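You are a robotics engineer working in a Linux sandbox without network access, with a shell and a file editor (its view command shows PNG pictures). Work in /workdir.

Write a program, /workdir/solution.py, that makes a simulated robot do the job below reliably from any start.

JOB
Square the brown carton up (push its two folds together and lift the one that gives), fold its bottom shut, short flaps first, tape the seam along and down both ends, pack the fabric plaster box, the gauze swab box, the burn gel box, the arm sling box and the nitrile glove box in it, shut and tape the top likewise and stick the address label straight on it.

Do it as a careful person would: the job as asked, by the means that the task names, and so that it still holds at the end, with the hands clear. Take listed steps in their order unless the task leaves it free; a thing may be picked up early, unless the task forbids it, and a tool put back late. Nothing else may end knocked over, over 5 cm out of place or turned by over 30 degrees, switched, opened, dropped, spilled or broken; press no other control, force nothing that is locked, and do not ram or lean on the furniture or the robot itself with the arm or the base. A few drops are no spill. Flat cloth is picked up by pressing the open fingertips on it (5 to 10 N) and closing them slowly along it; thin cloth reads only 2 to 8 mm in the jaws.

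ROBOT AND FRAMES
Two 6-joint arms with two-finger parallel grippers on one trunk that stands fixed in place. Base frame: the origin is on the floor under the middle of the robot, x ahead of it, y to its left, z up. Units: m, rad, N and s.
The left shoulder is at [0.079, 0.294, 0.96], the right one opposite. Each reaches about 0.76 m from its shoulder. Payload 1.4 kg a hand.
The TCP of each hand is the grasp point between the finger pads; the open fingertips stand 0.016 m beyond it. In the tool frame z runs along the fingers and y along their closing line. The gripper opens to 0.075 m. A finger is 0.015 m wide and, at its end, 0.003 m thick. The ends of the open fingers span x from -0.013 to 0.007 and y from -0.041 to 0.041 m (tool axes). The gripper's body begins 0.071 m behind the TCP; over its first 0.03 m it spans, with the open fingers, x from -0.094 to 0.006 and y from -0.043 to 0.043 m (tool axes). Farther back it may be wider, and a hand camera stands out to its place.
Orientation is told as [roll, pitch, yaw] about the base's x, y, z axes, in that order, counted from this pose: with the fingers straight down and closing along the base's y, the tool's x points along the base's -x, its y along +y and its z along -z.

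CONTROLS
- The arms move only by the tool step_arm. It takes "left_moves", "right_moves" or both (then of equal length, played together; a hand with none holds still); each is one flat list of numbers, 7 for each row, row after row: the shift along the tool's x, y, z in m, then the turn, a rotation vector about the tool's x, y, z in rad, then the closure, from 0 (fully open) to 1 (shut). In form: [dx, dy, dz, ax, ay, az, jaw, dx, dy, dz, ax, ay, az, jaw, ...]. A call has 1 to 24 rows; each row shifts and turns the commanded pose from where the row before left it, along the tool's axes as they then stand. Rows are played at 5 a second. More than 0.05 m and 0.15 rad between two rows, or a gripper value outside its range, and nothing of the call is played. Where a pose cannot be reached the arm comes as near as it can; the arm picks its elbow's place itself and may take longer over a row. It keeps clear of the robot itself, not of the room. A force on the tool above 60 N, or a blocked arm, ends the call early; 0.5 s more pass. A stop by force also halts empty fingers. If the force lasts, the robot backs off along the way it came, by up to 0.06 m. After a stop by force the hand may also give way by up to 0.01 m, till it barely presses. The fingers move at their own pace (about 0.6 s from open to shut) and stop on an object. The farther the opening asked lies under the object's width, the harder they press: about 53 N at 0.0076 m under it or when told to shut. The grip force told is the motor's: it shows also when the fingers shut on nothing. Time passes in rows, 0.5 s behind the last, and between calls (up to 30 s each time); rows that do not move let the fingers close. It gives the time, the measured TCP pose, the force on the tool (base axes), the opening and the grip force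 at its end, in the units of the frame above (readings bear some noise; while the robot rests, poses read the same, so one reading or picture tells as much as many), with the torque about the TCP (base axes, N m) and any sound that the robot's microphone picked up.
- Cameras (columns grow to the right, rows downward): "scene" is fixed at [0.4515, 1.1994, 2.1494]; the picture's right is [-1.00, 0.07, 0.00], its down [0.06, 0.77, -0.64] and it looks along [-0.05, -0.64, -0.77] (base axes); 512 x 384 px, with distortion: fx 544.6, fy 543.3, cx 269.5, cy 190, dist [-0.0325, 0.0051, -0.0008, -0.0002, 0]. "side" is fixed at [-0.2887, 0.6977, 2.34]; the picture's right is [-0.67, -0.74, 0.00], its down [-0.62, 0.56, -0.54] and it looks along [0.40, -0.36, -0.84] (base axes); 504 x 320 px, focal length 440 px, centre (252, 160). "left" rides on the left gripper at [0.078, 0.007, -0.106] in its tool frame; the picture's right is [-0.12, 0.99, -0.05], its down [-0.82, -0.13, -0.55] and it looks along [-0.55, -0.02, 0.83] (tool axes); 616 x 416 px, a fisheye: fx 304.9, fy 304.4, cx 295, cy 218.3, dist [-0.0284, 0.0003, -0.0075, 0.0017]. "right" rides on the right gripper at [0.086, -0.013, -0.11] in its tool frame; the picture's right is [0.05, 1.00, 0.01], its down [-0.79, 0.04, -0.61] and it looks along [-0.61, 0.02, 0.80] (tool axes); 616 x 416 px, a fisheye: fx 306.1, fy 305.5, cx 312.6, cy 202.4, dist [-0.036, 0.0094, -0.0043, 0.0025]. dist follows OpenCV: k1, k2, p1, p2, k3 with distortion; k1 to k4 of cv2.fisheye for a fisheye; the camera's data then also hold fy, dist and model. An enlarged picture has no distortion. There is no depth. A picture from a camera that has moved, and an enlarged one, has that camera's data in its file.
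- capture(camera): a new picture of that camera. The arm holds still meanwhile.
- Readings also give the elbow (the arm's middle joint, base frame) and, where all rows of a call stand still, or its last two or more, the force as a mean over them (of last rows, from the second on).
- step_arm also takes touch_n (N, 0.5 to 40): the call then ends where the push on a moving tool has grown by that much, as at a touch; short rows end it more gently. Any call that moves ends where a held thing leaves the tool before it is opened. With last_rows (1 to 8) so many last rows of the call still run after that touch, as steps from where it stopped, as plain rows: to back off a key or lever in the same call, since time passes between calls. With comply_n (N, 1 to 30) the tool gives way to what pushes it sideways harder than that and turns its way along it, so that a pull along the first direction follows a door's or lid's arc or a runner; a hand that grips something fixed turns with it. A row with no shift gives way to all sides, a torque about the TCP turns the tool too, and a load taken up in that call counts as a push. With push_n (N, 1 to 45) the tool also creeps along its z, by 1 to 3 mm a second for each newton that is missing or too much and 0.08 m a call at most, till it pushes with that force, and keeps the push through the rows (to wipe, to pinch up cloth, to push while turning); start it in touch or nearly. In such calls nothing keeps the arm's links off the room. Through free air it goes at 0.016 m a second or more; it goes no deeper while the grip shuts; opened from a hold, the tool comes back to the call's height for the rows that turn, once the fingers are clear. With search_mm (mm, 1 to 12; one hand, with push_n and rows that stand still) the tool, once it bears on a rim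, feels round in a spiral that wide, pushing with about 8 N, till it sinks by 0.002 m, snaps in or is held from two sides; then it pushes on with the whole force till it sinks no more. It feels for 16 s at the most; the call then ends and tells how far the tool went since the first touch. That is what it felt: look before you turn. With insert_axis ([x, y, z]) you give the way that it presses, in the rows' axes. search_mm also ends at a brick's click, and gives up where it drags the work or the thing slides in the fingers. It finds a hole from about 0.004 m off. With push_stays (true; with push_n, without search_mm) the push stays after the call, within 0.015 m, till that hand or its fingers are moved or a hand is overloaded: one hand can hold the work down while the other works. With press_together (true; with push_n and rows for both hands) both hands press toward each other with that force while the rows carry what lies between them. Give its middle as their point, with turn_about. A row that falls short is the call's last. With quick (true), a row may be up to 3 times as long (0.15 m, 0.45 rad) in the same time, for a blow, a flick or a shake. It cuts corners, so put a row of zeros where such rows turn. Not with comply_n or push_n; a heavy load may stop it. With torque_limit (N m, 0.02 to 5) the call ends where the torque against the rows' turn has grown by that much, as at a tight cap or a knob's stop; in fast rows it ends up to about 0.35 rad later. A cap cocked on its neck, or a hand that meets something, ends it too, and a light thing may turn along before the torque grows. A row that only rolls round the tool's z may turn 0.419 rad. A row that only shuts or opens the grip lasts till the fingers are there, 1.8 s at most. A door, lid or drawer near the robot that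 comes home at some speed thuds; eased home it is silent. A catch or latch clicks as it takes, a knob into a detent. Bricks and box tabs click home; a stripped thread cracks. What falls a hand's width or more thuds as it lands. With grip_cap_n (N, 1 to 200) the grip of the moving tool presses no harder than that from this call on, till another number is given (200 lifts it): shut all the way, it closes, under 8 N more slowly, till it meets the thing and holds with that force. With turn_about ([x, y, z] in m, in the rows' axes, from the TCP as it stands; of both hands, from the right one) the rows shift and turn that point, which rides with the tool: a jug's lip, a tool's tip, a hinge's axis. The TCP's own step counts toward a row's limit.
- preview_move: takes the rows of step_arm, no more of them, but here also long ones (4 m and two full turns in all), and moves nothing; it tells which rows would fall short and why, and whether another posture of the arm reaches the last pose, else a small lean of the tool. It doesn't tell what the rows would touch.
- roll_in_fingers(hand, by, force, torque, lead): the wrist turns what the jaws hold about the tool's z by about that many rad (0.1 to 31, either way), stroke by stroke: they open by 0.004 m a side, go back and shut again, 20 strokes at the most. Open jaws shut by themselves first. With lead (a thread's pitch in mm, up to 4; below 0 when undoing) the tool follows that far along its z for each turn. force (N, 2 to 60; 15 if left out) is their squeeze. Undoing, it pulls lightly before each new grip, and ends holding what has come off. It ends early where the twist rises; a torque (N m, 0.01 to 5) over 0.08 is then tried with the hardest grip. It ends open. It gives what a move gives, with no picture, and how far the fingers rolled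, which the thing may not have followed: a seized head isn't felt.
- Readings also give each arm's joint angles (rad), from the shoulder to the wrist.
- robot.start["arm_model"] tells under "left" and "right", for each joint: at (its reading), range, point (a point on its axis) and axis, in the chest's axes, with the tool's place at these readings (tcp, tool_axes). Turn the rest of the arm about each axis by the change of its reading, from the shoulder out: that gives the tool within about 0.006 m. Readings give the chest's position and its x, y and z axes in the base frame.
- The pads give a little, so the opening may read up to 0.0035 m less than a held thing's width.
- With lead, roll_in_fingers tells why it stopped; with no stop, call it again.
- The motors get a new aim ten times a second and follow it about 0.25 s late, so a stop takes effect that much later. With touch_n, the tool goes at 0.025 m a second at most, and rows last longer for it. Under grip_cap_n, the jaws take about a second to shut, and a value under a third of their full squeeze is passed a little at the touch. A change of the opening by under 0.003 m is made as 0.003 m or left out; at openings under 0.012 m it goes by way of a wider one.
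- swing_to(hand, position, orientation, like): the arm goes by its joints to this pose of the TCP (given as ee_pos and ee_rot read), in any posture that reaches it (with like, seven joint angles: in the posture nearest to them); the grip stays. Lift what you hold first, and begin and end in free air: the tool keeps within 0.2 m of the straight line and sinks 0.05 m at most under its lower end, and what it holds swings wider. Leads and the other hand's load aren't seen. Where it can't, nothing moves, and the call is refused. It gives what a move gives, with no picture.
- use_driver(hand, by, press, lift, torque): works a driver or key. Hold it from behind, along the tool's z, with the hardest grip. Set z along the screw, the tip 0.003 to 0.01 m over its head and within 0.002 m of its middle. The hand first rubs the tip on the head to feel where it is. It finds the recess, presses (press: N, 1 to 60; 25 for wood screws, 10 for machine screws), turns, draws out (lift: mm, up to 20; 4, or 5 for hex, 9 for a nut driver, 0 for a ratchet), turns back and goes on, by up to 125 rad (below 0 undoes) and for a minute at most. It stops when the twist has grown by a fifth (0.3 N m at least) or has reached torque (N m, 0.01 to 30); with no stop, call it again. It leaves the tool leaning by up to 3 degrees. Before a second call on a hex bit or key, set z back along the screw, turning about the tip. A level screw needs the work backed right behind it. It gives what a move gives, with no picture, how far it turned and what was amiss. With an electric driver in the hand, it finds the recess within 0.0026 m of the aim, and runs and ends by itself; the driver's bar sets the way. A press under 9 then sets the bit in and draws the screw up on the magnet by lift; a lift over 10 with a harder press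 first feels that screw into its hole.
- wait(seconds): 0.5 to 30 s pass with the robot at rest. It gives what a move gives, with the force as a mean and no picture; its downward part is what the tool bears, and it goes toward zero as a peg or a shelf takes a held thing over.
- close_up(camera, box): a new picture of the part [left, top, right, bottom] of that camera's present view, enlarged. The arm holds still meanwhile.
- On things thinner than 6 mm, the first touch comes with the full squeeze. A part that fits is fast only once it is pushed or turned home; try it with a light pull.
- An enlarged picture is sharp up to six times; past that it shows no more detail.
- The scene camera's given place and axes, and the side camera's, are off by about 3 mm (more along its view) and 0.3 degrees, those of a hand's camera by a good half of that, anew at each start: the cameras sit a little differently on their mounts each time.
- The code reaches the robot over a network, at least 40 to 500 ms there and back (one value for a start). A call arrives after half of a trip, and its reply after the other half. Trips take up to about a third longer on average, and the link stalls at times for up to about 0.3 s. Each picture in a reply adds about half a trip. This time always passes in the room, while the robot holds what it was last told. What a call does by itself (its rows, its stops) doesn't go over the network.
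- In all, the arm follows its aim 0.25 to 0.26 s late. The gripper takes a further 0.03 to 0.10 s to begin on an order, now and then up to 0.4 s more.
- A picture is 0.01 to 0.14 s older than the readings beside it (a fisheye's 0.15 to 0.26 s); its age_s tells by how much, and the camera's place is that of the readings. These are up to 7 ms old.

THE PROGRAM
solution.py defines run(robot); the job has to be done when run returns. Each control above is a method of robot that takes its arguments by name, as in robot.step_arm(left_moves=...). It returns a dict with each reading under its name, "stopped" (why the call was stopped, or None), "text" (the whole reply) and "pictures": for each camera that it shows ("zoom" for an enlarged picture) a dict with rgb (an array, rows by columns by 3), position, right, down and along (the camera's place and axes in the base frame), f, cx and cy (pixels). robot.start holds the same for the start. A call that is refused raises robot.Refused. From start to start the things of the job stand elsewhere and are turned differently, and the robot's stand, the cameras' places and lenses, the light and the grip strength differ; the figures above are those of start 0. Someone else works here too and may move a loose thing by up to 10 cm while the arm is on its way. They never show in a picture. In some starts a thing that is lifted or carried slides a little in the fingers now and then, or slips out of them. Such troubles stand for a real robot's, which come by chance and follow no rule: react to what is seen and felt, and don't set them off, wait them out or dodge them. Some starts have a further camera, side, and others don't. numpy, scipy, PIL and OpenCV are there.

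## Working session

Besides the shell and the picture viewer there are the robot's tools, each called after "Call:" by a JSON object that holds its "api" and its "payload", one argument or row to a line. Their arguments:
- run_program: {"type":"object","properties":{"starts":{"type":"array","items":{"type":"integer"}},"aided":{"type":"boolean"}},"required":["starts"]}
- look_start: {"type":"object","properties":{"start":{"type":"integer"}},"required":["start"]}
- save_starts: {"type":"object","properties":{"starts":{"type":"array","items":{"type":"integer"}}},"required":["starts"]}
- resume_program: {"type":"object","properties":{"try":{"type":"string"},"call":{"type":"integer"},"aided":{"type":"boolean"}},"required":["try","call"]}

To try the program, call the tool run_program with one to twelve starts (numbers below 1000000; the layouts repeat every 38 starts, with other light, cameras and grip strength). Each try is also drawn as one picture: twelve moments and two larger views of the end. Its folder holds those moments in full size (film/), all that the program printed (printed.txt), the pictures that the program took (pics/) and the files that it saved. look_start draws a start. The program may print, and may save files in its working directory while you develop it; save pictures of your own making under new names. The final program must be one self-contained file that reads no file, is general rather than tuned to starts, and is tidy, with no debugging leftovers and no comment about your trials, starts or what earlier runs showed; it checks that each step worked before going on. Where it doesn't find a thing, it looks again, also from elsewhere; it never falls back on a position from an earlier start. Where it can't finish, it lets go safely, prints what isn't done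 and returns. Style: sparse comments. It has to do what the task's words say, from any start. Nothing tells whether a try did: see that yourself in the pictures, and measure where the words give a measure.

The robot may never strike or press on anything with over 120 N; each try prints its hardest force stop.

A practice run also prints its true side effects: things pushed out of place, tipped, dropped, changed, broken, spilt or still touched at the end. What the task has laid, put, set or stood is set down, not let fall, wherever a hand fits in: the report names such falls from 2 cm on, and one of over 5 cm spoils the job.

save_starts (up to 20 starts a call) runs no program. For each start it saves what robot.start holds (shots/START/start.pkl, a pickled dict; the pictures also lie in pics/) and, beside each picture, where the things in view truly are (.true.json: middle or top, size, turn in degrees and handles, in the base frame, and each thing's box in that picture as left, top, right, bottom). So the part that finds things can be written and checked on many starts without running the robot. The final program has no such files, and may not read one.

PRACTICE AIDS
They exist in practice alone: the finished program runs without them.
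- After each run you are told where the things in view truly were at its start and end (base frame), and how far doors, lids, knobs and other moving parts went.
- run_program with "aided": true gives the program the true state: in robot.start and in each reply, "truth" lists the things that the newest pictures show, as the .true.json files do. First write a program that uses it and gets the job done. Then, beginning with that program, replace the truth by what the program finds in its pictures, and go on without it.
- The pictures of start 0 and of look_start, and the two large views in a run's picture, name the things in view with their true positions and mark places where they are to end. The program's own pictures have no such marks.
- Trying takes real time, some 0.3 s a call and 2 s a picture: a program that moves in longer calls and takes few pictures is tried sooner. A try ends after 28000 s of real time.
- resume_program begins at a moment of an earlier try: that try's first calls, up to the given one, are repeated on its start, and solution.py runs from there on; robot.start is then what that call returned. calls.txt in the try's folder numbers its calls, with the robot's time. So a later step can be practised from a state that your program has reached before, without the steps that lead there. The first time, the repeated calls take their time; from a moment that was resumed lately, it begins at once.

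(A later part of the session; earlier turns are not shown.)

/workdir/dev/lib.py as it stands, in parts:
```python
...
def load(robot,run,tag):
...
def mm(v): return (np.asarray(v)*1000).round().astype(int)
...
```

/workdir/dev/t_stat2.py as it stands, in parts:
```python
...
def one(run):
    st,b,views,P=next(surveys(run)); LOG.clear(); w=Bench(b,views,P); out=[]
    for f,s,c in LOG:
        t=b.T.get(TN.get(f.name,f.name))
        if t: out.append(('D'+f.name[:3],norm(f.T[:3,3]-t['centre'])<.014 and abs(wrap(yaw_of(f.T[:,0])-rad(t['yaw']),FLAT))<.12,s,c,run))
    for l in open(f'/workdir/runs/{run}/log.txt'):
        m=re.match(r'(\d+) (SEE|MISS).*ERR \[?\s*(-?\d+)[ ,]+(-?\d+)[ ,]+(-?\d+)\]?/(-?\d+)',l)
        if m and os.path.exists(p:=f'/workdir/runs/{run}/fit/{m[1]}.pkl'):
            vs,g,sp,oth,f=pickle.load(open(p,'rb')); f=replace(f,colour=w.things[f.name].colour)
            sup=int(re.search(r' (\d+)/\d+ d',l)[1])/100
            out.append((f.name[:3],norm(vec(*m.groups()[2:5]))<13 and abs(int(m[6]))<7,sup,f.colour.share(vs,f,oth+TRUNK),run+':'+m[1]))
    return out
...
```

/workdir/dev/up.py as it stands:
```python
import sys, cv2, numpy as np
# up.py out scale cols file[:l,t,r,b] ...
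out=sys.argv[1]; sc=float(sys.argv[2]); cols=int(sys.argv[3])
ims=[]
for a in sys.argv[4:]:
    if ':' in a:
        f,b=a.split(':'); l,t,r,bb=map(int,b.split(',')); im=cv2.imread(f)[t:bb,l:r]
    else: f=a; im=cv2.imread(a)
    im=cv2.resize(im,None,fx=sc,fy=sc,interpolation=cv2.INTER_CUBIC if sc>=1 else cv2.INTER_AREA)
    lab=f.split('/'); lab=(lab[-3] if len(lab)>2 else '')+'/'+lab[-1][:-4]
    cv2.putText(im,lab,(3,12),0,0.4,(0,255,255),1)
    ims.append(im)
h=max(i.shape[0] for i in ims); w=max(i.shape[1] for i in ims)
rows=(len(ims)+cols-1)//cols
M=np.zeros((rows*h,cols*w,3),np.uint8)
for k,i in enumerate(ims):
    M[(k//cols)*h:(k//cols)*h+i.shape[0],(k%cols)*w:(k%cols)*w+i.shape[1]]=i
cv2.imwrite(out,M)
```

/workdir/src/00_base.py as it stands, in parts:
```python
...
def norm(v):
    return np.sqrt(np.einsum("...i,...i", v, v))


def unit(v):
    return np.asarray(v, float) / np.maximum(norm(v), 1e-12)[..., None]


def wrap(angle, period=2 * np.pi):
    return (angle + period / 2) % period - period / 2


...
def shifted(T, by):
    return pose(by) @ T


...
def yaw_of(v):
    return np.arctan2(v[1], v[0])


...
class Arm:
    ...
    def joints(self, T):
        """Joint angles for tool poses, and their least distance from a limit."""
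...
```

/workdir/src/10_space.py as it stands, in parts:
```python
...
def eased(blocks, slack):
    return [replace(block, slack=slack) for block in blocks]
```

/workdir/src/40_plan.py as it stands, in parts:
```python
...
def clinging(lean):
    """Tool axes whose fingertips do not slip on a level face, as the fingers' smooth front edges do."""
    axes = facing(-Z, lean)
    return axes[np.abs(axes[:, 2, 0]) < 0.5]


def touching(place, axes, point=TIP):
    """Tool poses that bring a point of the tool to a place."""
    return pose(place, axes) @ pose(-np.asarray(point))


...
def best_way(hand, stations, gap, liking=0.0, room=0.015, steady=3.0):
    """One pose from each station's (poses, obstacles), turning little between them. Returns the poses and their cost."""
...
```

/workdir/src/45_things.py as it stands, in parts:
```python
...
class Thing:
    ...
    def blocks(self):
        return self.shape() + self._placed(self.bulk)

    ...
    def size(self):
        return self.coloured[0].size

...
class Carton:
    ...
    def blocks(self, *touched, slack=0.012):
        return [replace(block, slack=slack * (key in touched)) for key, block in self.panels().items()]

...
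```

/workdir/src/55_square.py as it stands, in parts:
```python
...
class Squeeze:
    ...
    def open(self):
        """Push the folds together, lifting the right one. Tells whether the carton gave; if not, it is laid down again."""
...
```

```bash
cd /workdir && cat src/40_plan.py
```

```text
# ---------------------------------------------------------------- planning

TRUNK = [Block(pose((-0.07, 0, 0.86)), (0.44, 0.9, 0.1)), Block(pose((-0.07, 0, 0.45)), (0.36, 0.36, 0.8)),
         Block(pose((-0.044, 0.01, 1.3)), (0.08, 0.09, 0.8))]


def all_axes(step=0.22):
    """Tool axes spread evenly over the directions from straight down to a little above level."""
    out = []
    for tilt in np.arange(0, 1.75, step):
        for bearing in np.linspace(0, 2 * np.pi, max(1, round(2 * np.pi * np.sin(tilt) / step)), endpoint=False):
            lean = turn(turn(Z, bearing) @ Y, -tilt) @ DOWN
            out += list(lean @ turn(Z, np.arange(20) * np.pi / 10))
    return np.array(out)


ANY_AXES = all_axes()


def facing(direction, within):
    return ANY_AXES[ANY_AXES[:, :, 2] @ unit(direction) > np.cos(within)]


def clinging(lean):
    """Tool axes whose fingertips do not slip on a level face, as the fingers' smooth front edges do."""
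    axes = facing(-Z, lean)
    return axes[np.abs(axes[:, 2, 0]) < 0.5]


def touching(place, axes, point=TIP):
    """Tool poses that bring a point of the tool to a place."""
    return pose(place, axes) @ pose(-np.asarray(point))


def pinches(places, closing, step=0.12):
    """Tool poses at the places that close along a direction."""
    axes = aim(closing, vec(0.31, 0.47, 0.83))[:, [1, 2, 0]] @ turn(Y, np.arange(0, 2 * np.pi, step))
    axes = np.vstack([axes, axes @ turn(Z, np.pi)])
    return pose(np.reshape(places, (-1, 1, 3)), axes).reshape(-1, 4, 4)


def unease(hand, T, obstacles, gap, room=0.015):
    """Cost of tool poses for being near joint limits or obstacles; over 100 where they cannot be taken."""
    if T.size > 16 * 6000 and len(T) > 1:
        return np.concatenate([unease(hand, part, obstacles, gap, room) for part in np.array_split(T, 2)])
    q, margin = hand.joints(T)
    cost = np.where(margin > 0.05, 0.03 / np.maximum(margin, 0.05) ** 1.5 + 0.05 * norm(q[..., 4:]) ** 2, 1e4)
    usable = cost < 100
    if obstacles and usable.any():
        clear = hand.clearance(q[usable], obstacles, gap, room)
        cost[usable] += 4 * (1 - clear / room) ** 2 + 100 * (clear < 0)
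    return cost


def best_way(hand, stations, gap, liking=0.0, room=0.015, steady=3.0):
    """One pose from each station's (poses, obstacles), turning little between them. Returns the poses and their cost."""
    total, trail, last = None, [], None
    for T, obstacles in stations:
        if not len(T):
            return [], np.inf
        cost = unease(hand, T, obstacles, gap, room) + liking
        keep = np.argsort(cost)[:400]
        T, cost = T[keep], cost[keep]
        if last is None:
            total, back = cost, None
        else:
            turning = cdist(T[:, :3, :3].reshape(-1, 9), last[:, :3, :3].reshape(-1, 9)) / np.sqrt(2)
            through = total + steady * turning * (1 + 3 * turning)
            total, back = cost + through.min(axis=1), through.argmin(axis=1)
        trail.append((T, back))
        last = T
    k, way = total.argmin(), []
    for T, back in trail[::-1]:
        way.append(T[k])
        k = None if back is None else back[k]
    return way[::-1], total.min()


def feasible(plan, cost, what):
    if cost >= 100:
        raise NoRoom("there is no room to " + what)
    return plan


def passes(check, *arguments, but=NoRoom):
    try:
        check(*arguments)
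    except but:
        return False
    return True


def route(hand, start, end, obstacles, room=0.025):
    """Joint angles along a free way from start to end, or None."""
    weights = vec(0.45, 0.4, 0.35, 0.25, 0.2, 0.1)
    at_ends = np.minimum(hand.clearance(np.array([start, end]), obstacles) - 0.002, room)

    def free(q):
        needed = np.minimum((at_ends + 0.15 * cdist(q * weights, [start * weights, end * weights])).min(axis=1), room)
        return hand.clearance(q, obstacles) >= needed

    def line(a, b):
        return np.linspace(a, b, int(norm((b - a) * weights) / 0.012) + 2)

    if free(line(start, end)).all():
        return line(start, end)
    random = np.random.default_rng(0)
    backed = [hand.joints(shifted(T, up * Z) @ pose((0, 0, -back))) for T in hand.tool([start, end])
              for up, back in product((0, 0.03, 0.07, 0.14), (0, 0.03, 0.07, 0.12))]
    for count, spread in ((150, 0.3), (500, 0.55), (1200, 0.8)):
        nodes = start + random.uniform(-0.15, 1.15, (count, 1)).clip(0, 1) * (end - start)
        nodes += random.normal(0, spread, (count, 6)) * random.uniform(0.2, 1, (count, 1))
        nodes = np.vstack([nodes.clip(LOW + 0.1, HIGH - 0.1)] + [q.clip(LOW + 0.05, HIGH - 0.05) for q, _ in backed])
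        nodes = np.vstack([start, end, nodes[free(nodes) & (norm(hand.joints(hand.tool(nodes))[0] - nodes) < 1e-3)]])
        length = cdist(nodes * weights, nodes * weights) + 0.01
        checked = set()
        for _ in range(2 * count):
            far, before = dijkstra(length, indices=1, return_predecessors=True)
            if np.isinf(far[0]):
                break
            path = [0]
            while path[-1] != 1:
                path.append(before[path[-1]])
            for a, b in zip(path, path[1:]):
                if (a, b) not in checked and not free(line(nodes[a], nodes[b])).all():
                    length[a, b] = length[b, a] = 0
                    break
                checked.add((a, b))
            else:
                return np.vstack([line(nodes[a], nodes[b]) for a, b in zip(path, path[1:])])
    return route(hand, start, end, obstacles, room / 2) if room > 0.01 else None


def travel(rig, hand, T, obstacles, gap=None):
    """Take a hand through free air to a pose."""
    if gap is not None and abs(gap - hand.goal.gap) > 0.002:
        rig.grip(hand, gap)
    obstacles = [*obstacles, *TRUNK, rig.other(hand).obstacle()]
    for room in (0.025, 0.04, 0.05):
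        way = route(hand, np.clip(hand.joints(hand.goal.T)[0], LOW, HIGH), hand.joints(T)[0], obstacles, room)
        if way is None:
            break
        hand.trim = np.zeros(6)
        if hand.adrift:
            rig.swing(hand, hand.goal.T)
        try:
            rig.go(hand, *hand.tool(way[:0:-3][::-1]), speed=0.15 if hand.thing else 0.22, spin=0.7)
        except Balked:
            continue
        if hand.adrift:
            rig.swing(hand, T)
        return
    raise NoRoom("the %s arm finds no free way" % hand.name)


def way_out(hand, T, obstacles, gap=None, way=None, room=0.028):
    """Poses that lead from this one into free air, about backwards or about in a given direction."""
    leans = np.array([(0, 0, 1)] + [(r * np.cos(a), r * np.sin(a), 1) for r in (0.35, 0.9) for a in np.arange(8) * np.pi / 4])
    steps = 0.012 * leans @ aim(-T[:3, 2] if way is None else way, vec(0.31, 0.47, 0.83)).T
    poses, clear = [T], [-1.0]
    while clear[-1] < room and len(poses) < 20:
        wanted = shifted(poses[-1], steps)
        q = hand.joints(wanted)[0].clip(LOW + 0.04, HIGH - 0.04)
        free = hand.clearance(q, obstacles, gap, room)
        k = np.argmax(free - 0.004 * norm(leans[:, :2]) - 3 * norm((hand.tool(q) - wanted)[:, :3, 3]))
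        poses.append(hand.tool(q[k]))
        clear.append(free[k])
    return poses[:np.argmax(clear) + 1]


def hover(rig, hand, T, obstacles, gap=None, way=None):
    """Travel to where the way out of a pose ends. Returns the way in."""
    poses = way_out(hand, T, [*obstacles, *TRUNK], gap, way)
    travel(rig, hand, poses[-1], obstacles, gap)
    return poses[-2::-1]


def reach(rig, hand, T, obstacles, gap=None, way=None):
    rig.go(hand, *hover(rig, hand, T, obstacles, gap, way), speed=0.07)
    rig.settle(hand, 0.002)


def withdraw(rig, hand, obstacles, way=None):
    hand.trim = np.zeros(6)
    rig.go(hand, *way_out(hand, hand.goal.T, [*obstacles, *TRUNK], None, way)[1:], speed=0.085)


def make_way(rig, hand, obstacles):
    if norm((hand.goal.T - hand.park)[:3, 3]) > 0.01:
        travel(rig, hand, hand.park, obstacles)
```

```bash
cd /workdir && dev/who 133_start178 200 216 230; head -c 1500 runs/133_start178/printed.txt; ls runs/133_start178/fit | tr '\n' ' '; sed -n 120,260p dev/lib.py | grep -n "^def \|^class " 
```

```text
200 reach:181 r[753 -248 797] g0.0 F[-1.2 0.1 0.8] e[1 -2 -2]
201 reach:182 r[753 -248 794] g0.0 F[-1.1 0. 0.9] e[1 -2 1]
202 reach:182 r[753 -248 794] g0.0 F[-1.6 0. 1.2] e[1 -2 2]
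203 reach:182 r[755 -251 795] g0.0 F[-0.4 -0. -0. ] e[-1 1 0]
206 shove:97 r[675 -256 758] g0.0 F[-1.4 -0.3 -0.1] e[10 1 17]
207 withdraw:187 r[680 -255 802] g0.0 F[-0.7 -0.2 -0. ] e[5 1 8]
214 travel:149 r[746 -253 963] g0.0 F[5.3 -0. -2.6] e[0 2 12]
215 reach:181 r[754 -251 798] g0.0 F[-1.4 -0.1 0.7] e[0 1 -3]
216 reach:182 r[753 -250 794] g0.0 F[-1. -0.2 0.6] e[0 1 1]
trouble: there is no room to push the carton's folds
  380 __init__:49<push_folds:129<square:159<square_up:122<persist:29
trouble: there is no room to push the carton's folds
  392 __init__:49<push_folds:129<square:159<square_up:122<persist:29
trouble: there is no room to push the carton's folds
  403 __init__:49<push_folds:129<square:159<square_up:122<persist:29
trouble: there is no room to push the carton's folds
  415 __init__:49<push_folds:129<square:159<square_up:122<persist:29
trouble: there is no room to push the carton's folds
  427 __init__:49<push_folds:129<square:159<square_up:122<persist:29
FAILED square the carton 433 there is no room to push the carton's folds __init__:49<push_folds:129<square:159<square_up:122<persist:29
106.jpg 106.pkl 111.jpg 111.pkl 120.jpg 120.pkl 138.jpg 138.pkl 146.jpg 146.pkl 153.jpg 153.pkl 164.jpg 164.pkl 180.jpg 180.pkl 188.jpg 188.pkl 205.jpg 205.pkl 213.jpg 213.pkl 218.jpg 218.pkl 226.jpg 226.pkl 230.jpg 230.pkl 238.jpg 238.pkl 243.jpg 243.pkl 251.jpg 251.pkl 255.jpg 255.pkl 263.jpg 263.pkl 268.jpg 268.pkl 278.jpg 278.pkl 293.jpg 293.pkl 301.jpg 301.pkl 308.jpg 308.pkl 316.jpg 316.pkl 320.jpg 320.pkl 328.jpg 328.pkl 337.jpg 337.pkl 372.jpg 372.pkl 378.jpg 378.pkl 380.jpg 380.pkl 388.jpg 388.pkl 399.jpg 399.pkl 411.jpg 411.pkl 423.jpg 423.pkl 73.jpg 73.pkl 81.jpg 81.pkl 85.jpg 85.pkl 93.jpg 93.pkl 98.jpg 98.pkl 19:def folds(c): return 'sh=%d '%np.degrees(c.shear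)+' '.join('%s%s=%d'%(n[0],'bt'[e>0],np.degrees(a)) for (n,e),a in sorted(c.folds.items(),key=lambda k:k[0][::-1]) if abs(a)>0.04)
20:def draw_balls(v,balls,gam=0.55):
27:def trace(p,r=0.3,cams=('scene',),fn=None,rows=24,w=320,after=0,most=99):
29:def untrace(cols=5):
32:def mm(v): return (np.asarray(v)*1000).round().astype(int)
33:def cstate(b):
35:def here(): return int(os.getcwd().split('start')[-1])
36:def why(h,way,obs,gap=None):
43:def look_from(b,h,eye,p,obs):
48:def small(v,w=400): return cv2.resize((255*(v.rgb[...,::-1]/255.)**.6).astype(np.uint8),(w,int(w*.72)),interpolation=cv2.INTER_AREA)
49:def overlay(v,parts,w=400,hid=(),gam=.6):
55:def fix_cast(b,views=()):
65:class Fake: pass
66:class IdealBench(Bench):
80:def gs(T): return '%d,%d,%d'%(*(T[:2,3]*100).round(),round(np.degrees(yaw_of(T[:,0]))))
82:def choose_ground(bench,balls,room,liking,check,what):
88:def tried():
92:def plan_view(w,title='',zones=True,extra=()):
105:def explain():
```

View /workdir/runs/133_start178/s_381_scene.png

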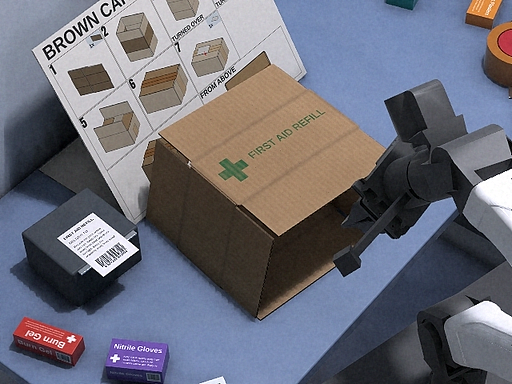

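```bash
cd /workdir && grep -v " SQ " runs/133_start178/log.txt | cut -c1-200 | head -24; dev/who 133_start178 66 100 200 | grep -v "travel\|withdraw"; dev/who 133_start178 352 370 230; python3 dev/up.py view/a.png 1 2 runs/133_start178/fit/205.jpg runs/133_start178/fit/73.jpg
```

```text
73 SEE arm sli confirm:179<shove:96 siri 57/73 d 0,-5,-1/0 ERR [-3 -3 -4]/0 tilt0
81 SEE arm sli seek:169<shove:100 sisc 74/89 d -1,2,0/0 ERR [-5  2 -2]/0 tilt0
85 SEE arm sli confirm:179<shove:96 siri 54/71 d 1,-6,-1/0 ERR [-3 -4 -3]/0 tilt0
93 SEE arm sli seek:169<shove:100 sisc 73/88 d -1,1,0/0 ERR [-5  2 -2]/0 tilt0
98 SEE arm sli confirm:179<shove:96 siri 60/68 d 2,-6,-1/0 ERR [-3 -3 -3]/0 tilt0
106 SEE arm sli seek:169<shove:100 sisc 73/89 d -1,1,0/0 ERR [-5  2 -2]/0 tilt0
layout 48,3,35 49,3,65 49,0,40 51,0,60 47,-25,-45
== 0 make room call 106 t=148 real 404 cpu 76
111 SEE nitrile confirm:179<take:48 scle 52/55 d -1,0,0/-1 ERR [-6  0  0]/0 tilt0
115 GENTLE est 44.0 got 44.7 4.2N tries 1
120 SEE nitrile see_held:194<lay:77 scle 58/68 d 3,5,3/0 ERR [-6  3  4]/0 tilt0
138 SEE arm sli confirm:179<shove:96 siri 54/71 d 2,-6,-1/0 ERR [-4 -3 -3]/0 tilt0
146 SEE arm sli seek:169<shove:100 sisc 73/87 d -1,1,0/0 ERR [-5  2 -2]/0 tilt0
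153 SEE burn ge confirm:179<take:48 lesc 59/84 d 3,1,0/1 ERR [-1  2  1]/0 tilt0
159 GENTLE est 31.7 got 31.7 4.9N tries 1
164 SEE burn ge see_held:194<lay:77 scle 57/81 d 0,0,1/0 ERR [-4  4  4]/0 tilt1
180 SEE fabric  confirm:179<take:48 scsi 70/68 d 0,1,0/0 ERR [-4  2 -1]/0 tilt0
184 GENTLE est 45.6 got 46.4 8.9N tries 1
188 SEE fabric  see_held:194<lay:77 ri 76/48 d -1,2,0/0 ERR [ 2  4 -3]/0 tilt1
205 SEE arm sli confirm:179<shove:96 siri 60/67 d 2,-6,-1/0 ERR [-3 -3 -3]/0 tilt0
213 SEE arm sli seek:169<shove:100 sisc 73/88 d -1,1,0/0 ERR [-5  3 -2]/0 tilt0
218 SEE arm sli confirm:179<shove:96 siri 57/71 d 1,-5,-1/0 ERR [-4 -2 -3]/0 tilt0
226 SEE arm sli seek:169<shove:100 sisc 73/88 d -1,1,0/0 ERR [-5  3 -2]/0 tilt0
== 1 lay the tape gun ready call 226 t=405 real 664 cpu 142
66 swing_to survey:53 
71 reach:181 r[754 -252 796] g0.0 F[-0. 0.1 -0.2] e[0 1 -1]
74 shove:97 r[672 -256 758] g0.0 F[-0.8 0.1 -0.6] e[13 0 16]
83 reach:181 r[753 -249 794] g0.0 F[0.1 0.1 -0.1] e[0 -2 1]
86 shove:97 r[673 -254 759] g0.0 F[-1.2 0. -0. ] e[12 -2 16]
95 reach:181 r[752 -248 795] g0.0 F[-0.7 0.1 0.5] e[1 -2 0]
96 reach:182 r[754 -250 795] g0.0 F[-1.1 0.1 0.8] e[-1 0 0]
99 shove:97 r[671 -255 757] g0.0 F[-2.5 -0.1 1.2] e[13 0 18]
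352 meet:82 l[476 379 747] g0.0 F[-0.6 2.6 6.5] e[-1 0 0] r[524 -7 753] g0.0 F[2. 1.3 -2.4] e[-1 0 1]
353 meet:82 l[476 379 747] g0.0 F[-0.6 2.6 6.5] e[-1 0 0] r[524 -7 753] g0.0 F[1.6 0.6 -1.9] e[-2 2 1]
354 meet:82 l[476 379 747] g0.0 F[-0.6 2.7 6.6] e[-1 0 0] r[525 -6 752] g0.0 F[1.9 0.3 -1.9] e[-4 5 2]
355 move:62 l[471 380 744] g0.0 F[-0.7 10.8 -2.6] e[5 -1 6] r[524 -9 751] g0.0 F[6.1 -8. -5.2] e[-2 4 4]
356 move:62 l[480 370 749] g0.0 F[0.2 10.2 -4. ] e[-2 -2 1] r[528 13 841] g0.0 F[3.7 -8.6 0. ] e[-8 -8 -11]
357 move:62 l[480 341 746] g0.0 F[-0.4 2.5 -2. ] e[2 5 0] r[519 41 886] g0.0 F[1.5 -1.6 0.9] e[-1 -11 -6]
358 move:62 l[483 310 744] g0.0 F[-0.3 1.8 -1.2] e[2 4 1] r[511 68 899] g0.0 F[0.3 -1.6 0.9] e[2 -6 2]
359 move:62 l[483 304 745] g0.0 F[-1.7 1.5 -1.6] e[4 5 1] r[502 119 889] g0.0 F[0.5 -0.9 0.6] e[5 -5 5]
360 overbend:120 r[494 135 874] g0.0 F[-0.3 -0.5 3.5] e[10 -3 13]
361 overbend:121 l[486 306 744] g0.0 F[0.2 -0.4 -0. ] e[1 2 2]
362 withdraw:187 l[430 411 791] g0.0 F[-0.1 -0.7 -0.6] e[0 1 3]
363 overbend:123 r[475 161 803] g0.0 F[-0. -0.2 -0.2] e[25 17 52]
364 wait overbend:124 
365 overbend:125 r[513 68 897] g0.0 F[-0.2 0. -0.3] e[0 0 5]
366 withdraw:187 l[430 421 801] g0.0 F[1.1 0. -0.3] e[-1 -1 2]
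367 withdraw:187 r[510 52 937] g0.0 F[0.2 0.4 -0.3] e[-1 -1 1]
369 travel:149 r[160 -435 1020] g0.0 F[0.2 0.4 0.4] e[-1 -3 0]
370 travel:149 l[231 327 1020] g0.0 F[2.6 0.4 -2.6] e[-1 -1 0]
```

View /workdir/view/a.png

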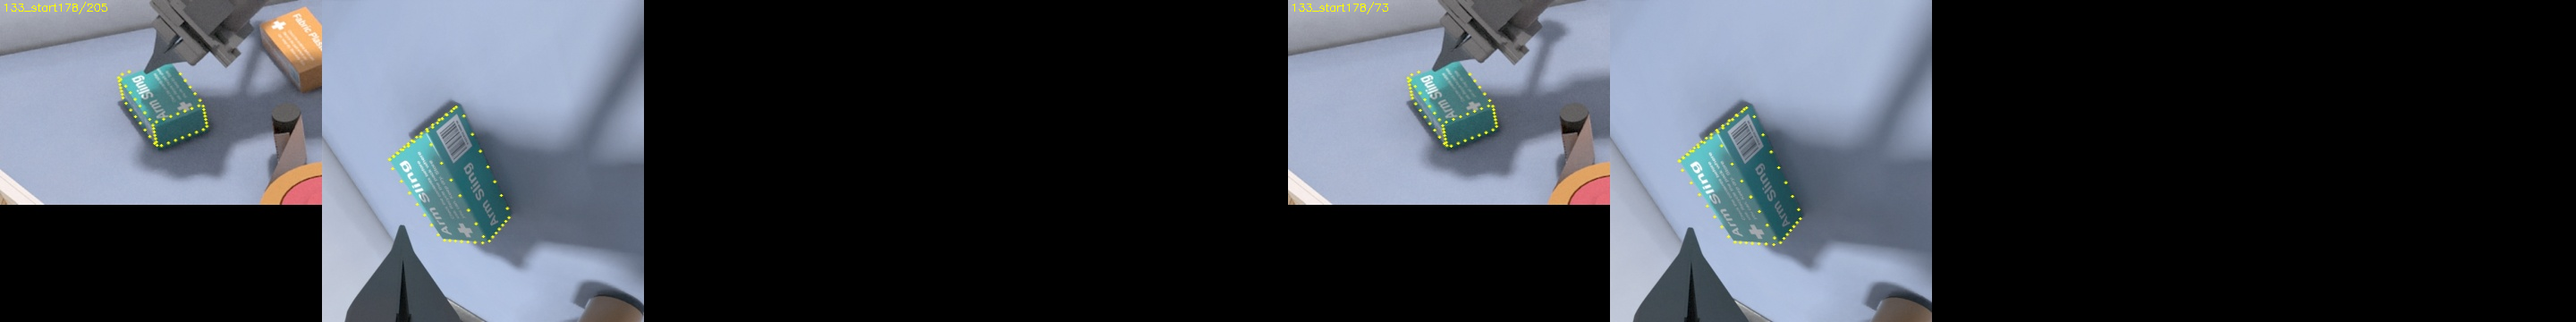

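```bash
cd /workdir && cat src/20_rig.py
```

```text
# ---------------------------------------------------------------- moving

OPEN_WIDTH = 0.075
JAW_STEP = 0.003
MOST_ROWS = 24
TIP = vec(0.005, 0, 0.016)


@dataclass
class Aim:
    """A true tool pose, the opening, and the force that a point of the tool is to exert there."""
    T: np.ndarray
    gap: float = None
    push: np.ndarray = field(default_factory=lambda: np.zeros(3))
    point: np.ndarray = field(default_factory=lambda: TIP)


class Hand(Arm):
    """An arm with its calibration, its last order and its last readings."""

    def __init__(self, name, start):
        model = start["arm_model"][name]
        super().__init__(vec(*model["point"][0][:2], model["point"][1][2]) + start["chest position"])
        self.name, self.side = name, 1 if name == "left" else -1
        self.offset, self.shift, self.flex, self.stiction = np.zeros(6), np.zeros(3), FLEX, STICTION
        self.heading, self.trim = np.zeros(6), np.zeros(6)
        self.carry()
        self.read(start)
        self.order, self.adrift = self.told, False
        self.goal = Aim(self.T, OPEN_WIDTH)
        self.lens = View(name, start["pictures"][name])
        self.mount = inv(self.told) @ self.lens.told

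    def read(self, reply):
        angles = Rotation.from_euler("xyz", reply[self.name + "_ee_rot"])
        self.told = pose(reply[self.name + "_ee_pos"] + self.shift, angles.as_matrix() @ DOWN)
        self.q = self.joints(self.told)[0]
        self.gap, self.squeeze = reply[self.name + "_gripper_width"], reply[self.name + "_finger_force"]

    def carry(self, thing=None, hold=pose()):
        """Note what the hand holds, and the tool's pose in that thing's frame."""
        self.thing, self.hold = thing, hold
        self.held = placed(inv(hold), thing.balls()) if thing else np.zeros((0, 4))
        self.load = (thing.mass if thing else 0.0, inv(hold)[:3, 3])

    @property
    def busy(self):
        return bool(self.thing or self.goal.push.any() or self.gap > 0.0015 and self.squeeze > 2)

    @property
    def emptied(self):
        return bool(self.thing) and (self.squeeze < 1 or self.gap < self.thing.least_gap)

    @property
    def strain(self):
        """Joint torques from outside, as the joints' lag behind their order shows them."""
        return (self.q - self.joints(self.order)[0] + self.heading * self.stiction) * STIFFNESS

    @property
    def true_q(self):
        return self.q + self.offset + self.flex * (self.own_weight(self.q) + self.strain)

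    @property
    def T(self):
        return self.tool(self.true_q)

    def balls(self, q, gap=None):
        shoulder, elbow, pitch, _, _, tcp = self.links(q)
        tool = np.vstack([tool_balls(self.gap if gap is None else gap), self.held])
        return np.concatenate([placed(T, part) for T, part in zip((tcp, shoulder, elbow, pitch), (tool, *LIMBS))], axis=-2)

    def clearance(self, q, obstacles, gap=None, enough=0.05):
        balls = self.balls(q, gap)
        tool, shoulder = balls[:, 2:2 * len(FINGER) + len(PALM):4], inv(self.links(q)[0])
        own = OWN_ARM.distance(tool[..., :3] @ shoulder[:, :3, :3].mT + shoulder[:, None, :3, 3]) - tool[..., 3]
        return np.minimum(clearance(balls, obstacles, enough), own.min(axis=1))

    def obstacle(self, T=None, gap=None):
        balls = self.balls(self.true_q if T is None else self.joints(T)[0], gap)
        return Cluster(balls[(balls[:, 3] > 0.009) | (np.arange(len(balls)) % 3 == 0)])

    def weight(self, q):
        return self.torques(q, self.load[1], -9.81 * self.load[0] * Z)

    def weigh(self, centre):
        """The mass that hangs at a point of the tool."""
        per_kilo = self.torques(self.q, centre, -9.81 * Z) / (STICTION * STIFFNESS)
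        return per_kilo @ (self.strain / (STICTION * STIFFNESS)) / (per_kilo @ per_kilo)

    def levers(self, point):
        return np.column_stack([self.torques(self.q, point, axis) for axis in (X, Y, Z)])

    def felt(self, point=TIP):
        """The force on a point of the tool, without the load's weight."""
        trust = 1 / (STICTION * STIFFNESS)
        return np.linalg.lstsq(self.levers(point) * trust[:, None], (self.strain - self.weight(self.q)) * trust)[0]

    @property
    def miss(self):
        return at(self.goal.T, self.goal.point) - at(self.T, self.goal.point)

    def lacking(self):
        """The force that would take the tool's point to its goal."""
        levers = self.levers(self.goal.point)
        return np.linalg.solve(levers.T / STIFFNESS @ levers + np.eye(3) / 1500, self.miss)

    def orders(self, aims):
        """Poses to command so that the soft, sticky joints reach the aims."""
        out, last = [], self.joints(self.goal.T)[0]
        for goal in aims:
            q = self.joints(goal.T)[0]
            self.heading = np.clip(self.heading + (q - last) / 0.003, -1, 1)
            outside = self.weight(q) - self.torques(q, goal.point, goal.push)
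            motor = q - self.offset - self.flex * (self.own_weight(q) + outside)
            motor += self.heading * self.stiction + self.trim - outside / STIFFNESS
            out.append(self.tool(np.clip(motor, LOW + 0.004, HIGH - 0.004)))
            last = q
        return out

    def row(self, order, goal):
        step = inv(self.order) @ order
        self.order, self.goal = order, goal
        return [*step[:3, 3], *log(step[:3, :3]), np.clip(1 - goal.gap / OPEN_WIDTH, 0, 1)]

    def halt(self, gap):
        """After a stop, the measured pose is the commanded one."""
        self.order, self.heading, self.adrift = self.told, np.zeros(6), True
        self.goal = Aim(self.T, gap)


def rows_of(start, aims, counts):
    """Aims for single rows: so many for each leg of the way."""
    out = []
    for goal, count in zip(aims, counts):
        goal = replace(goal, gap=start.gap if goal.gap is None else goal.gap)
        for share in np.arange(1, count + 1) / count:
            out.append(replace(goal, T=between(start.T, goal.T, share),
                               push=start.push + share * (goal.push - start.push)))
        start = goal
    return out


class Rig:
    """The robot, moved in true coordinates."""

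    def __init__(self, robot):
        self.robot, self.heard = robot, ""
        self.left, self.right = self.hands = [Hand(name, robot.start) for name in ("left", "right")]
        self.fixed = {name: View(name, data) for name, data in robot.start["pictures"].items()
                      if name in ("scene", "side")}
        grey = np.vstack([hand.balls(hand.q) for hand in self.hands])
        grey = grey[grey[:, 3] > 0.009, :3]
        for view in (*self.fixed.values(), self.left.lens, self.right.lens):
            if view.sees(grey).sum() > 10:
                view.cast = np.median(view.tones_at(view.pixels(grey[view.sees(grey)])), axis=0) * (0, 1, 1)

    def other(self, hand):
        return self.right if hand is self.left else self.left

    def call(self, name, **arguments):
        reply = getattr(self.robot, name)(**arguments)
        for hand in self.hands:
            if hand.name + "_ee_pos" in reply:
                hand.read(reply)
        self.heard += " " + str(reply.get("heard", ""))
        return reply

    def hears(self, sound):
        """Whether the sound came since this was last asked."""
        heard, self.heard = self.heard, ""
        return sound in heard

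    def move(self, ways, speed=0.15, spin=0.55, rest=0, **options):
        """Move hands along their lists of aims, leg by leg together."""
        ways = {hand: [a if isinstance(a, Aim) else Aim(a) for a in way] for hand, way in ways.items()}
        legs = max(map(len, ways.values()))
        counts = np.ones(legs + rest, int)
        for hand, way in ways.items():
            way += way[-1:] * (len(counts) - len(way))
            for k, (a, b) in enumerate(zip([hand.goal] + way, way)):
                far, angle = apart(a.T, b.T)
                counts[k] = max(counts[k], np.ceil(5 * max(far / speed, angle / spin, norm(b.push - a.push) / 8) - 1e-6))
        rows = {hand: rows_of(hand.goal, way, counts) for hand, way in ways.items()}
        orders = {hand: hand.orders(rows[hand]) for hand in ways}
        steps = []
        for k in range(counts.sum()):
            spans = {hand: (orders[hand][k - 1] if k else hand.order, orders[hand][k]) for hand in ways}
            parts = int(max(np.max(vec(*apart(*span)) / (0.049, 0.148)) for span in spans.values())) + 1
            steps += [{hand: (between(*spans[hand], (i + 1) / parts), rows[hand][k]) for hand in ways}
                      for i in range(parts)]
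        for first in range(0, len(steps), MOST_ROWS):
            played = self.play(steps[first:first + MOST_ROWS], options)
            for hand in ways:
                if hand.emptied:
                    raise Failed("the %s has slipped out of the fingers" % hand.thing.name)
            if played is not None:
                return self.move({hand: [step[hand][1] for step in steps[first + played:]] for hand in ways}, speed, spin, **options)

    def play(self, steps, options):
        """Send rows. A row that falls short is the last one. After a false alarm, returns how many were played whole."""
        steps = [{hand: (hand.order, hand.goal) for hand in steps[0]}] + steps
        gripped = {hand: hand.gap for hand in steps[0] if hand.goal.gap == 0 and hand.gap > 0.001}
        moves = {hand.name + "_moves": [float(x) for step in steps[1:] for x in hand.row(*step[hand])] for hand in steps[0]}
        reply = self.call("step_arm", **moves, **options)
        for name, row, short in re.findall(r"(left|right) hand out of reach\D*(\d+)(?:.*short by ([\d.]+) m)?", reply["text"]):
            for hand, (order, goal) in steps[int(row)].items():
                if hand.name == name:
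                    last, before = steps[int(row) - 1][hand]
                    share = min(1, float(short or 0) / (apart(order, last)[0] + 1e-6))
                    hand.order, hand.goal = between(order, last, share), replace(goal, T=between(goal.T, before.T, share))
                    hand.adrift = True
                elif hand.order is steps[-1][hand][0]:
                    hand.order, hand.goal = order, goal
        if reply["stopped"]:
            k = np.argmin([sum(np.dot(apart(hand.T, goal.T), (1, 0.1)) + abs(hand.gap - goal.gap) for hand, (_, goal) in step.items())
                           for step in steps])
            for hand, (_, goal) in steps[k].items():
                hand.halt(goal.gap)
            if "held thing" not in reply["stopped"] or any(hand.gap < 0.6 * gap for hand, gap in gripped.items()):
                raise Failed("a move was stopped: %s" % reply["stopped"])
            return min(k, len(steps) - 2)
        if any(apart(hand.order, order)[0] > 0.012 for hand, (order, _) in steps[-1].items()):
            raise Balked("a pose was out of reach")
        return None

    def go(self, hand, *aims, **how):
        self.move({hand: aims}, **how)

    def lead(self, ways, most=6.0, sliding=False, speed=0.05):
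        """Move against a resistance, leg by leg, making up the force that lacks; when sliding, only across the push."""
        extra = {hand: np.zeros(3) for hand in ways}
        for aims in zip(*ways.values()):
            for hand, goal in zip(ways, aims):
                extra[hand] -= sliding * unit(goal.push) * (extra[hand] @ unit(goal.push))
                extra[hand] *= most / max(norm(extra[hand]), most)
            self.move({hand: [replace(goal, push=goal.push + extra[hand])] for hand, goal in zip(ways, aims)}, speed)
            for hand in ways:
                extra[hand] += 0.8 * hand.lacking()

    def grip(self, hand, gap, force=200):
        if gap > hand.gap:
            self.go(hand, replace(hand.goal, gap=gap), rest=1)
        self.go(hand, replace(hand.goal, gap=gap), rest=3 if force == 200 else 7, grip_cap_n=force)
        return hand.gap

    def grip_gently(self, hand, width):
        """Close on something frail by one least step of the jaws, from ever nearer, till it is held. A capped grip overshoots."""
        end = width - 0.0005
        for enough in np.linspace(3.4, 2.4, 7):
            self.go(hand, *[replace(hand.goal, gap=end + more) for more in (0.015, 0.015, JAW_STEP)], rest=2)
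            end = hand.gap - JAW_STEP
            self.go(hand, replace(hand.goal, gap=end + 0.0008), rest=2)
            if hand.squeeze > enough:
                return hand.gap
            end -= (4.6 - hand.squeeze) / 3500
        return 0.0

    def settle(self, hand, within=0.0015, point=TIP):
        """Take out what is left of the error, in free air."""
        for _ in range(3):
            if not within < norm(at(hand.T, point) - at(hand.goal.T, point)) < 0.018:
                break
            miss = hand.joints(hand.goal.T)[0] - hand.true_q
            short = miss * hand.heading > 0
            hand.trim += np.clip(miss, -0.05, 0.05) * (short | (np.abs(miss) > hand.stiction))
            hand.heading = np.where(~short & (np.abs(miss) > 0.003), 0.6 * np.sign(miss), hand.heading)
            self.go(hand, hand.goal, rest=1)

    def swing(self, hand, T):
        """Go by the joints; this also makes the commanded pose known again."""
        hand.trim = np.zeros(6)
        goal = Aim(T, hand.goal.gap)
        order = hand.orders([goal])[0]
        angles = Rotation.from_matrix(order[:3, :3] @ DOWN).as_euler("xyz")
        try:
            reply = self.call("swing_to", hand=hand.name, position=(order[:3, 3] - hand.shift).tolist(),
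                              orientation=angles.tolist())
        except self.robot.Refused:
            return False
        if reply["stopped"]:
            hand.halt(goal.gap)
            return False
        hand.order, hand.goal, hand.adrift = order, goal, False
        return True

    def camera(self, name):
        """The named camera's lens at its present, true pose."""
        for hand in self.hands:
            hand.lens.T = hand.T @ hand.mount
        camera = self.fixed.get(name) or getattr(self, name).lens
        camera.arms = [hand.obstacle() for hand in self.hands]
        return camera

    def look(self, name, points=None):
        """A whole picture, or an enlarged one of the part that holds the points (None if out of view)."""
        camera = self.camera(name)
        if points is None:
            view = View(name, self.call("capture", camera=name)["pictures"][name])
        else:
            pixels = camera.pixels(points)
            low, high = np.maximum(pixels.min(axis=0) - 3, 0), np.minimum(pixels.max(axis=0) + 3, camera.size)
            if np.any(high - low < 12):
                return None
            try:
                reply = self.call("close_up", camera=name, box=[int(x) for x in (*low, *high)])
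            except self.robot.Refused:
                return None
            view = View(name, reply["pictures"]["zoom"])
        view.T, view.cast, view.arms = camera.T, camera.cast, camera.arms
        return view
```

```bash
cd /workdir && for d in runs/12[4-9]* runs/13*; do n=$(grep -c "seek:[0-9]*<shove" $d/log.txt 2>/dev/null); if [ "${n:-0}" -gt 0 ]; then echo $d $(grep "seek:[0-9]*<shove" $d/log.txt | awk '{print $3}' | tr '\n' ' '); fi; done; cat dev/main.py | cut -c1-260; grep -n "class Box" -A32 src/45_things.py
```

```text
runs/125_start119 carton carton
runs/129_start122 gauze gauze
runs/129_start123 carton
runs/129_start129 nitrile carton
runs/129_start130 arm
runs/129_start135 carton
runs/131_start129 nitrile
runs/131_start135 carton
runs/131_start140 arm
runs/131_start141 carton carton
runs/131_start143 gauze gauze gauze the gauze the
runs/132_start145 carton
runs/132_start149 carton carton
runs/132_start150 carton
runs/132_start151 carton carton carton
runs/132_start181 gauze carton carton
runs/133_start160 gauze
runs/133_start161 carton
runs/133_start175 carton
runs/133_start178 arm arm arm arm arm arm arm arm arm arm arm arm
runs/133_start179 carton carton carton carton
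from lib import *
import lib
TN={'tape gun':'red tape gun','label feeder':'address label'}
LAST=[]
lib.DEBUG=lambda w,views,thing,found,support,share: LAST.append((views,thing,found,support,share))
def err(a,c):
    d=mm((a.T-c.T)[:3,3]); r=np.degrees(log(a.T[:3,:3]@c.T[:3,:3].T)).round().astype(int)
    return '%d,%d,%d/%d'%(*d,r[2])+('(%d,%d)'%tuple(r[:2]) if np.abs(r[:2]).max()>1 else '')
_glance=Bench.glance
def glance(s,*guesses,spread=None,**kw):
    b=s.rig; b.fresh=[]; KEEP[0]=1; LAST.clear(); t0=time.process_time()
    r=_glance(s,*guesses,spread=spread,**kw); KEEP[0]=0
    views,_,f,sup,sh=next((x for x in LAST if x[2] is r),LAST[-1]); txt=''
    if isinstance(f,Carton):
        txt=folds(f)
        if sum(n.endswith('flap') for n in set(b.fresh))>=2:
            c=true_carton(b,False); txt+=' ERR '+err(f,c)+' sh%d '%np.degrees(c.shear)+' '.join('%s%s=%d'%(n[0],'bt'[e>0],np.degrees(a)) for (n,e),a in c.folds.items() if abs(a-f.folds.get((n,e),0))>.09 and any(n in x and ('top' if e>0 else 'bottom') in x for 
    elif TN.get(f.name,f.name) in b.fresh:
        t=b.T[TN.get(f.name,f.name)]; txt='ERR %s/%d tilt%s'%(mm(f.T[:3,3]-t['centre']),np.degrees(wrap(yaw_of(f.T[:,0])-rad(t['yaw']),FLAT)),t.get('tilt'))
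    say(b.n,'SEE' if r else 'MISS',f.name[:7],callers().replace('find:','').split('<',1)[-1] if 'find:' in callers()[:5] else callers().rsplit('<',1)[0],''.join(v.name[:2] for v in views),'%d/%d'%(sup*100,sh*100),'d',err(f,guesses[0]),txt)
    os.makedirs('fit',exist_ok=True)
    if views: grid([overlay(v,f.shape(),360,s.others(f)) for v in views],4,'fit/%d.jpg'%b.n); pickle.dump(([lean(v) for v in views],guesses,spread,s.others(f),f),open('fit/%d.pkl'%b.n,'wb'))
    return r
_gauge=Bench.gauge
def gauge(s,fl):
    b=s.rig; b.fresh=[]; KEEP[0]=1; r=_gauge(s,fl); KEEP[0]=0
    say(b.n,'GAUGE',callers().split('<')[0],*['%s%s=%d(%s)'%(n[0],'bt'[e>0],np.degrees(a),''.join('%d%s'%(t['now'],'?'*(t['name'] not in b.fresh)) for k,t in b.T.items() if k.startswith(n) and k.endswith('flap') and ('top' in k)==(e>0))) for (n,e),a in zip(fl,
Bench.gauge=gauge
def lean(v):
    import copy; v=copy.copy(v); v.__dict__.pop('tones',None); return v
Bench.glance=glance
_let=lib.let_go
def let_go(b,w):
    e=sys.exception(); say(b.n,'TROUBLE',e,where(e)); print(' ',b.n,where(e)[:70]); b.snap(w.carton.T[:3,3],.35); _let(b,w)
lib.let_go=let_go
_roll=Strip.roll
def roll(s,*a): n=s.rig.n; ok=_roll(s,*a); say(s.rig.n,'roll',a[0],ok,s.rig.n-n,'calls off',mm(s.off)); return ok
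Strip.roll=roll
def main(robot,resume=None,upto=99):
    t0=time.time(); words='survey'; k0=0
    try:
        if resume: k0=resume[1]; b,w,lay=load(robot,resume[0],str(k0))
        else:
            b=Rig(robot); views,P=survey(b); b.save('cal'); pickle.dump(([lean(v) for v in views],P),open('views.pkl','wb')); w=Bench(b,views,P); del views; LAST.clear()
        if k0==0: persist(b,w,lambda:bring_within_reach(b,w)); lay=Layout(b,w)
        say('layout',*[gs(T) for T in (lay.folding[-1],lay.taping[-1],lay.folding[1],lay.taping[1],lay.rest)])
        for k,(words,step) in list(enumerate(steps_of(b,w,lay)))[k0:]:
            b.save(str(k),w,lay); say('== %d %s call %d t=%d real %d cpu %d'%(k,words,b.n,b.t,time.time()-t0,time.process_time()),*NOTES); NOTES.clear()
            if k>=upto: break
            persist(b,w,step)
        import resource; print('DONE',b.n,'calls',round(time.time()-t0),'s',resource.getrusage(0).ru_maxrss>>10,'MB')
    except Failed as e: print('FAILED',words,b.n,e,where(e)); say('FAILED',e,where(e),tried(),*NOTES)
_move=Rig.move
SQ={}
def move(s,ways,*a,**k):
    r=_move(s,ways,*a,**k); f=sys._getframe(1); q=f.f_locals.get('self')
    if isinstance(q,Squeeze) and len(ways)==2:
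        name=f.f_back.f_code.co_name if f.f_code.co_name=='move' else f.f_code.co_name
        P=[at(h.T,tip_corner(h)) for h in s.hands]
        if name=='plant': SQ['z']=[p[2] for p in P]
        F=q.stages[0].folds_at(); ac=np.cross(Z,q.along)
        say(s.n,'SQ',name,*['%s gap %.1f h %.1f ac %.0f F %.1f,%.1f |'%(h.name[0],1e3*h.side*(f_-p)@q.along,1e3*(p[2]-z+2*TIP_THICKNESS*-h.side*q.axes[h][0][2,1]),1e3*(p-f_)@ac,h.felt(tip_corner(h))@q.along,h.felt(tip_corner(h))[2]) for h,p,f_,z in zip(s.hands
    return r
Rig.move=move
80:class Box(Thing):
81-    opening, least_gap, half_turn, needed = OPEN_WIDTH, 0.015, np.pi / 2, 0.42
82-
83-    def holds(self):
84-        """Tool poses across the box's width, in its frame, and how much each is disliked."""
85-        along, tilt = np.array(list(product((0, 0.14, 0.28, -0.22), np.arange(-8, 4) * 0.15))).T
86-        holds = pose(along[:, None] * self.size * X + (self.size[2] / 2 - 0.003) * Z, turn(Y, tilt) @ DOWN)
87-        return np.vstack([holds, pose(axes=turn(Z, np.pi)) @ holds]), np.tile(2 * np.abs(along) + np.sin(tilt) ** 2, 2)
88-
89-    def balls(self):
90-        radius = self.size[2] / 2
91-        x, y, _ = np.maximum(self.size / 2 - 0.8 * radius, 0)
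92-        return np.vstack([string((-x, side, 0), (x, side, 0), radius, 3) for side in (-y, y)])
93-
94-    def varied(self, x):
95-        return replace(self, T=nudged(self.T, x[:6]), coloured=[Block(pose(), self.size * (1 + np.sum(x[6:])))])
96-
97-    def postures(self):
98-        return [replace(self, coloured=[Block(pose(), self.size[order])]) for order in ([0, 2, 1], [1, 2, 0])]
99-
100-
101-class Gun(Thing):
102-    """The tape gun lies on its side: x runs to its nose, z up from the middle of the roll."""
103-    opening, least_gap, half_turn, ample = 0.06, 0.011, np.pi, 0.4
104-
105-    @property
106-    def finger_room(self):
107-        return Block(self.T @ pose((-0.05, -0.017, 0)), vec(0.08, 0.11, 0.05))
108-
109-    def holds(self):
110-        """Those with the tool's x to the nose are fit for taping."""
111-        tilt, flip = np.array(list(product((0.2, 0.35, 0.05, -0.15, 0.55, 0.75, -0.35), (1, -1)))).T
112-        return pose((-0.05, -0.017, -0.004), [aim(-Z + np.tan(t) * X, f * X) for t, f in zip(tilt, flip)]), 4 * (tilt - 0.2) ** 2
```

```bash
cd /workdir && cat > dev/t1.py <<'E'
from lib import *
import lib
for run in ('133_start178','131_start140','129_start130','133_start160','129_start122','132_start181','131_start143'):
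    b,w,lay=load(None,run,'0')
    fs=sorted(glob.glob(f'/workdir/runs/{run}/fit/*.pkl'),key=lambda f:int(f.split('/')[-1][:-4]))
    n=[int(l.split()[0]) for l in open(f'/workdir/runs/{run}/log.txt') if 'confirm' in l and 'shove' in l][0]
    box=pickle.load(open(f'/workdir/runs/{run}/fit/{n}.pkl','rb'))[-1]
    w.things[box.name]=box
    sh=min((h.base for h in b.hands),key=lambda s:norm(s-box.top)); step=unit((sh-box.top)*(1,1,0))*0.1
    print(run,box.name,mm(box.top),mm(box.size),'r',mm(norm((sh-box.top)[:2])),'yaw rel',np.degrees(wrap(yaw_of(box.T[:,0])-yaw_of(step),FLAT)).round())
    room=w.room(box)
    for back in box.size[1]*vec(0.22,0,-0.2):
        spot=box.top-back*unit(step); moved=replace(box,T=shifted(box.T,step))
        st=[(touching(p,clinging(1.15)),eased(room[:1]+s.blocks(),0.008)+room[1:]+eased(TRUNK,-0.012)) for p,s in ((spot,box),(spot+step,moved))]
        way,cost,h=min(((*best_way(h,st,0,steady=20),h) for h in b.hands),key=lambda p:p[1])
        print('  ',mm(back),round(cost,1),'z of axes',way[0][2,:3],'lean',np.degrees(np.arccos(-way[0][2,2])).round(),'margin',h.joints(way[0])[1].round(2))
print(FINGER)
E
dev/py t1.py; grep -n "clinging" src/*
```

```text
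133_start178 arm sling box [ 756 -258  756] [73 47 28] r 684 yaw rel 26.0
   10 3.1 z of axes [-0.435 -0.636 -0.637] lean 50.0 margin 0.26
   0 3.0 z of axes [-0.435 -0.636 -0.637] lean 50.0 margin 0.37
   -9 2.9 z of axes [-0.453 -0.624 -0.637] lean 50.0 margin 0.35
131_start140 arm sling box [ 756 -257  753] [73 48 28] r 685 yaw rel 25.0
   10 3.1 z of axes [-0.435 -0.636 -0.637] lean 50.0 margin 0.26
   0 3.0 z of axes [-0.435 -0.636 -0.637] lean 50.0 margin 0.36
   -10 2.9 z of axes [-0.453 -0.624 -0.637] lean 50.0 margin 0.34
129_start130 arm sling box [ 649 -347  777] [78 50 29] r 593 yaw rel -18.0
   11 2.5 z of axes [-0.496  0.36  -0.79 ] lean 38.0 margin 0.53
   0 3.4 z of axes [ 0.021  0.613 -0.79 ] lean 38.0 margin 0.58
   -10 5.0 z of axes [ 0.021  0.613 -0.79 ] lean 38.0 margin 0.67
133_start160 gauze swab box [ 690 -486  781] [67 52 36] r 649 yaw rel 15.0
   11 2.9 z of axes [-0.471 -0.61  -0.637] lean 50.0 margin 0.53
   0 2.8 z of axes [-0.21   0.576 -0.79 ] lean 38.0 margin 0.31
   -10 2.7 z of axes [-0.496 -0.36  -0.79 ] lean 38.0 margin 0.25
Traceback (most recent call last):
  File "/workdir/dev/t1.py", line 4, in <module>
    b,w,lay=load(None,run,'0')
  File "/workdir/dev/lib.py", line 81, in load
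    o=pickle.load(open(glob.glob(f'/workdir/runs/{run}*/ck_{tag}.pkl')[0],'rb')); o[0].robot=robot; o[0].heard=''
IndexError: list index out of range
src/40_plan.py:26:def clinging(lean):
src/50_handling.py:90:    stations = [(touching(place, clinging(lean)), eased(room[:1] + state.blocks(), 0.008) + room[1:] + eased(TRUNK, -0.012))
```

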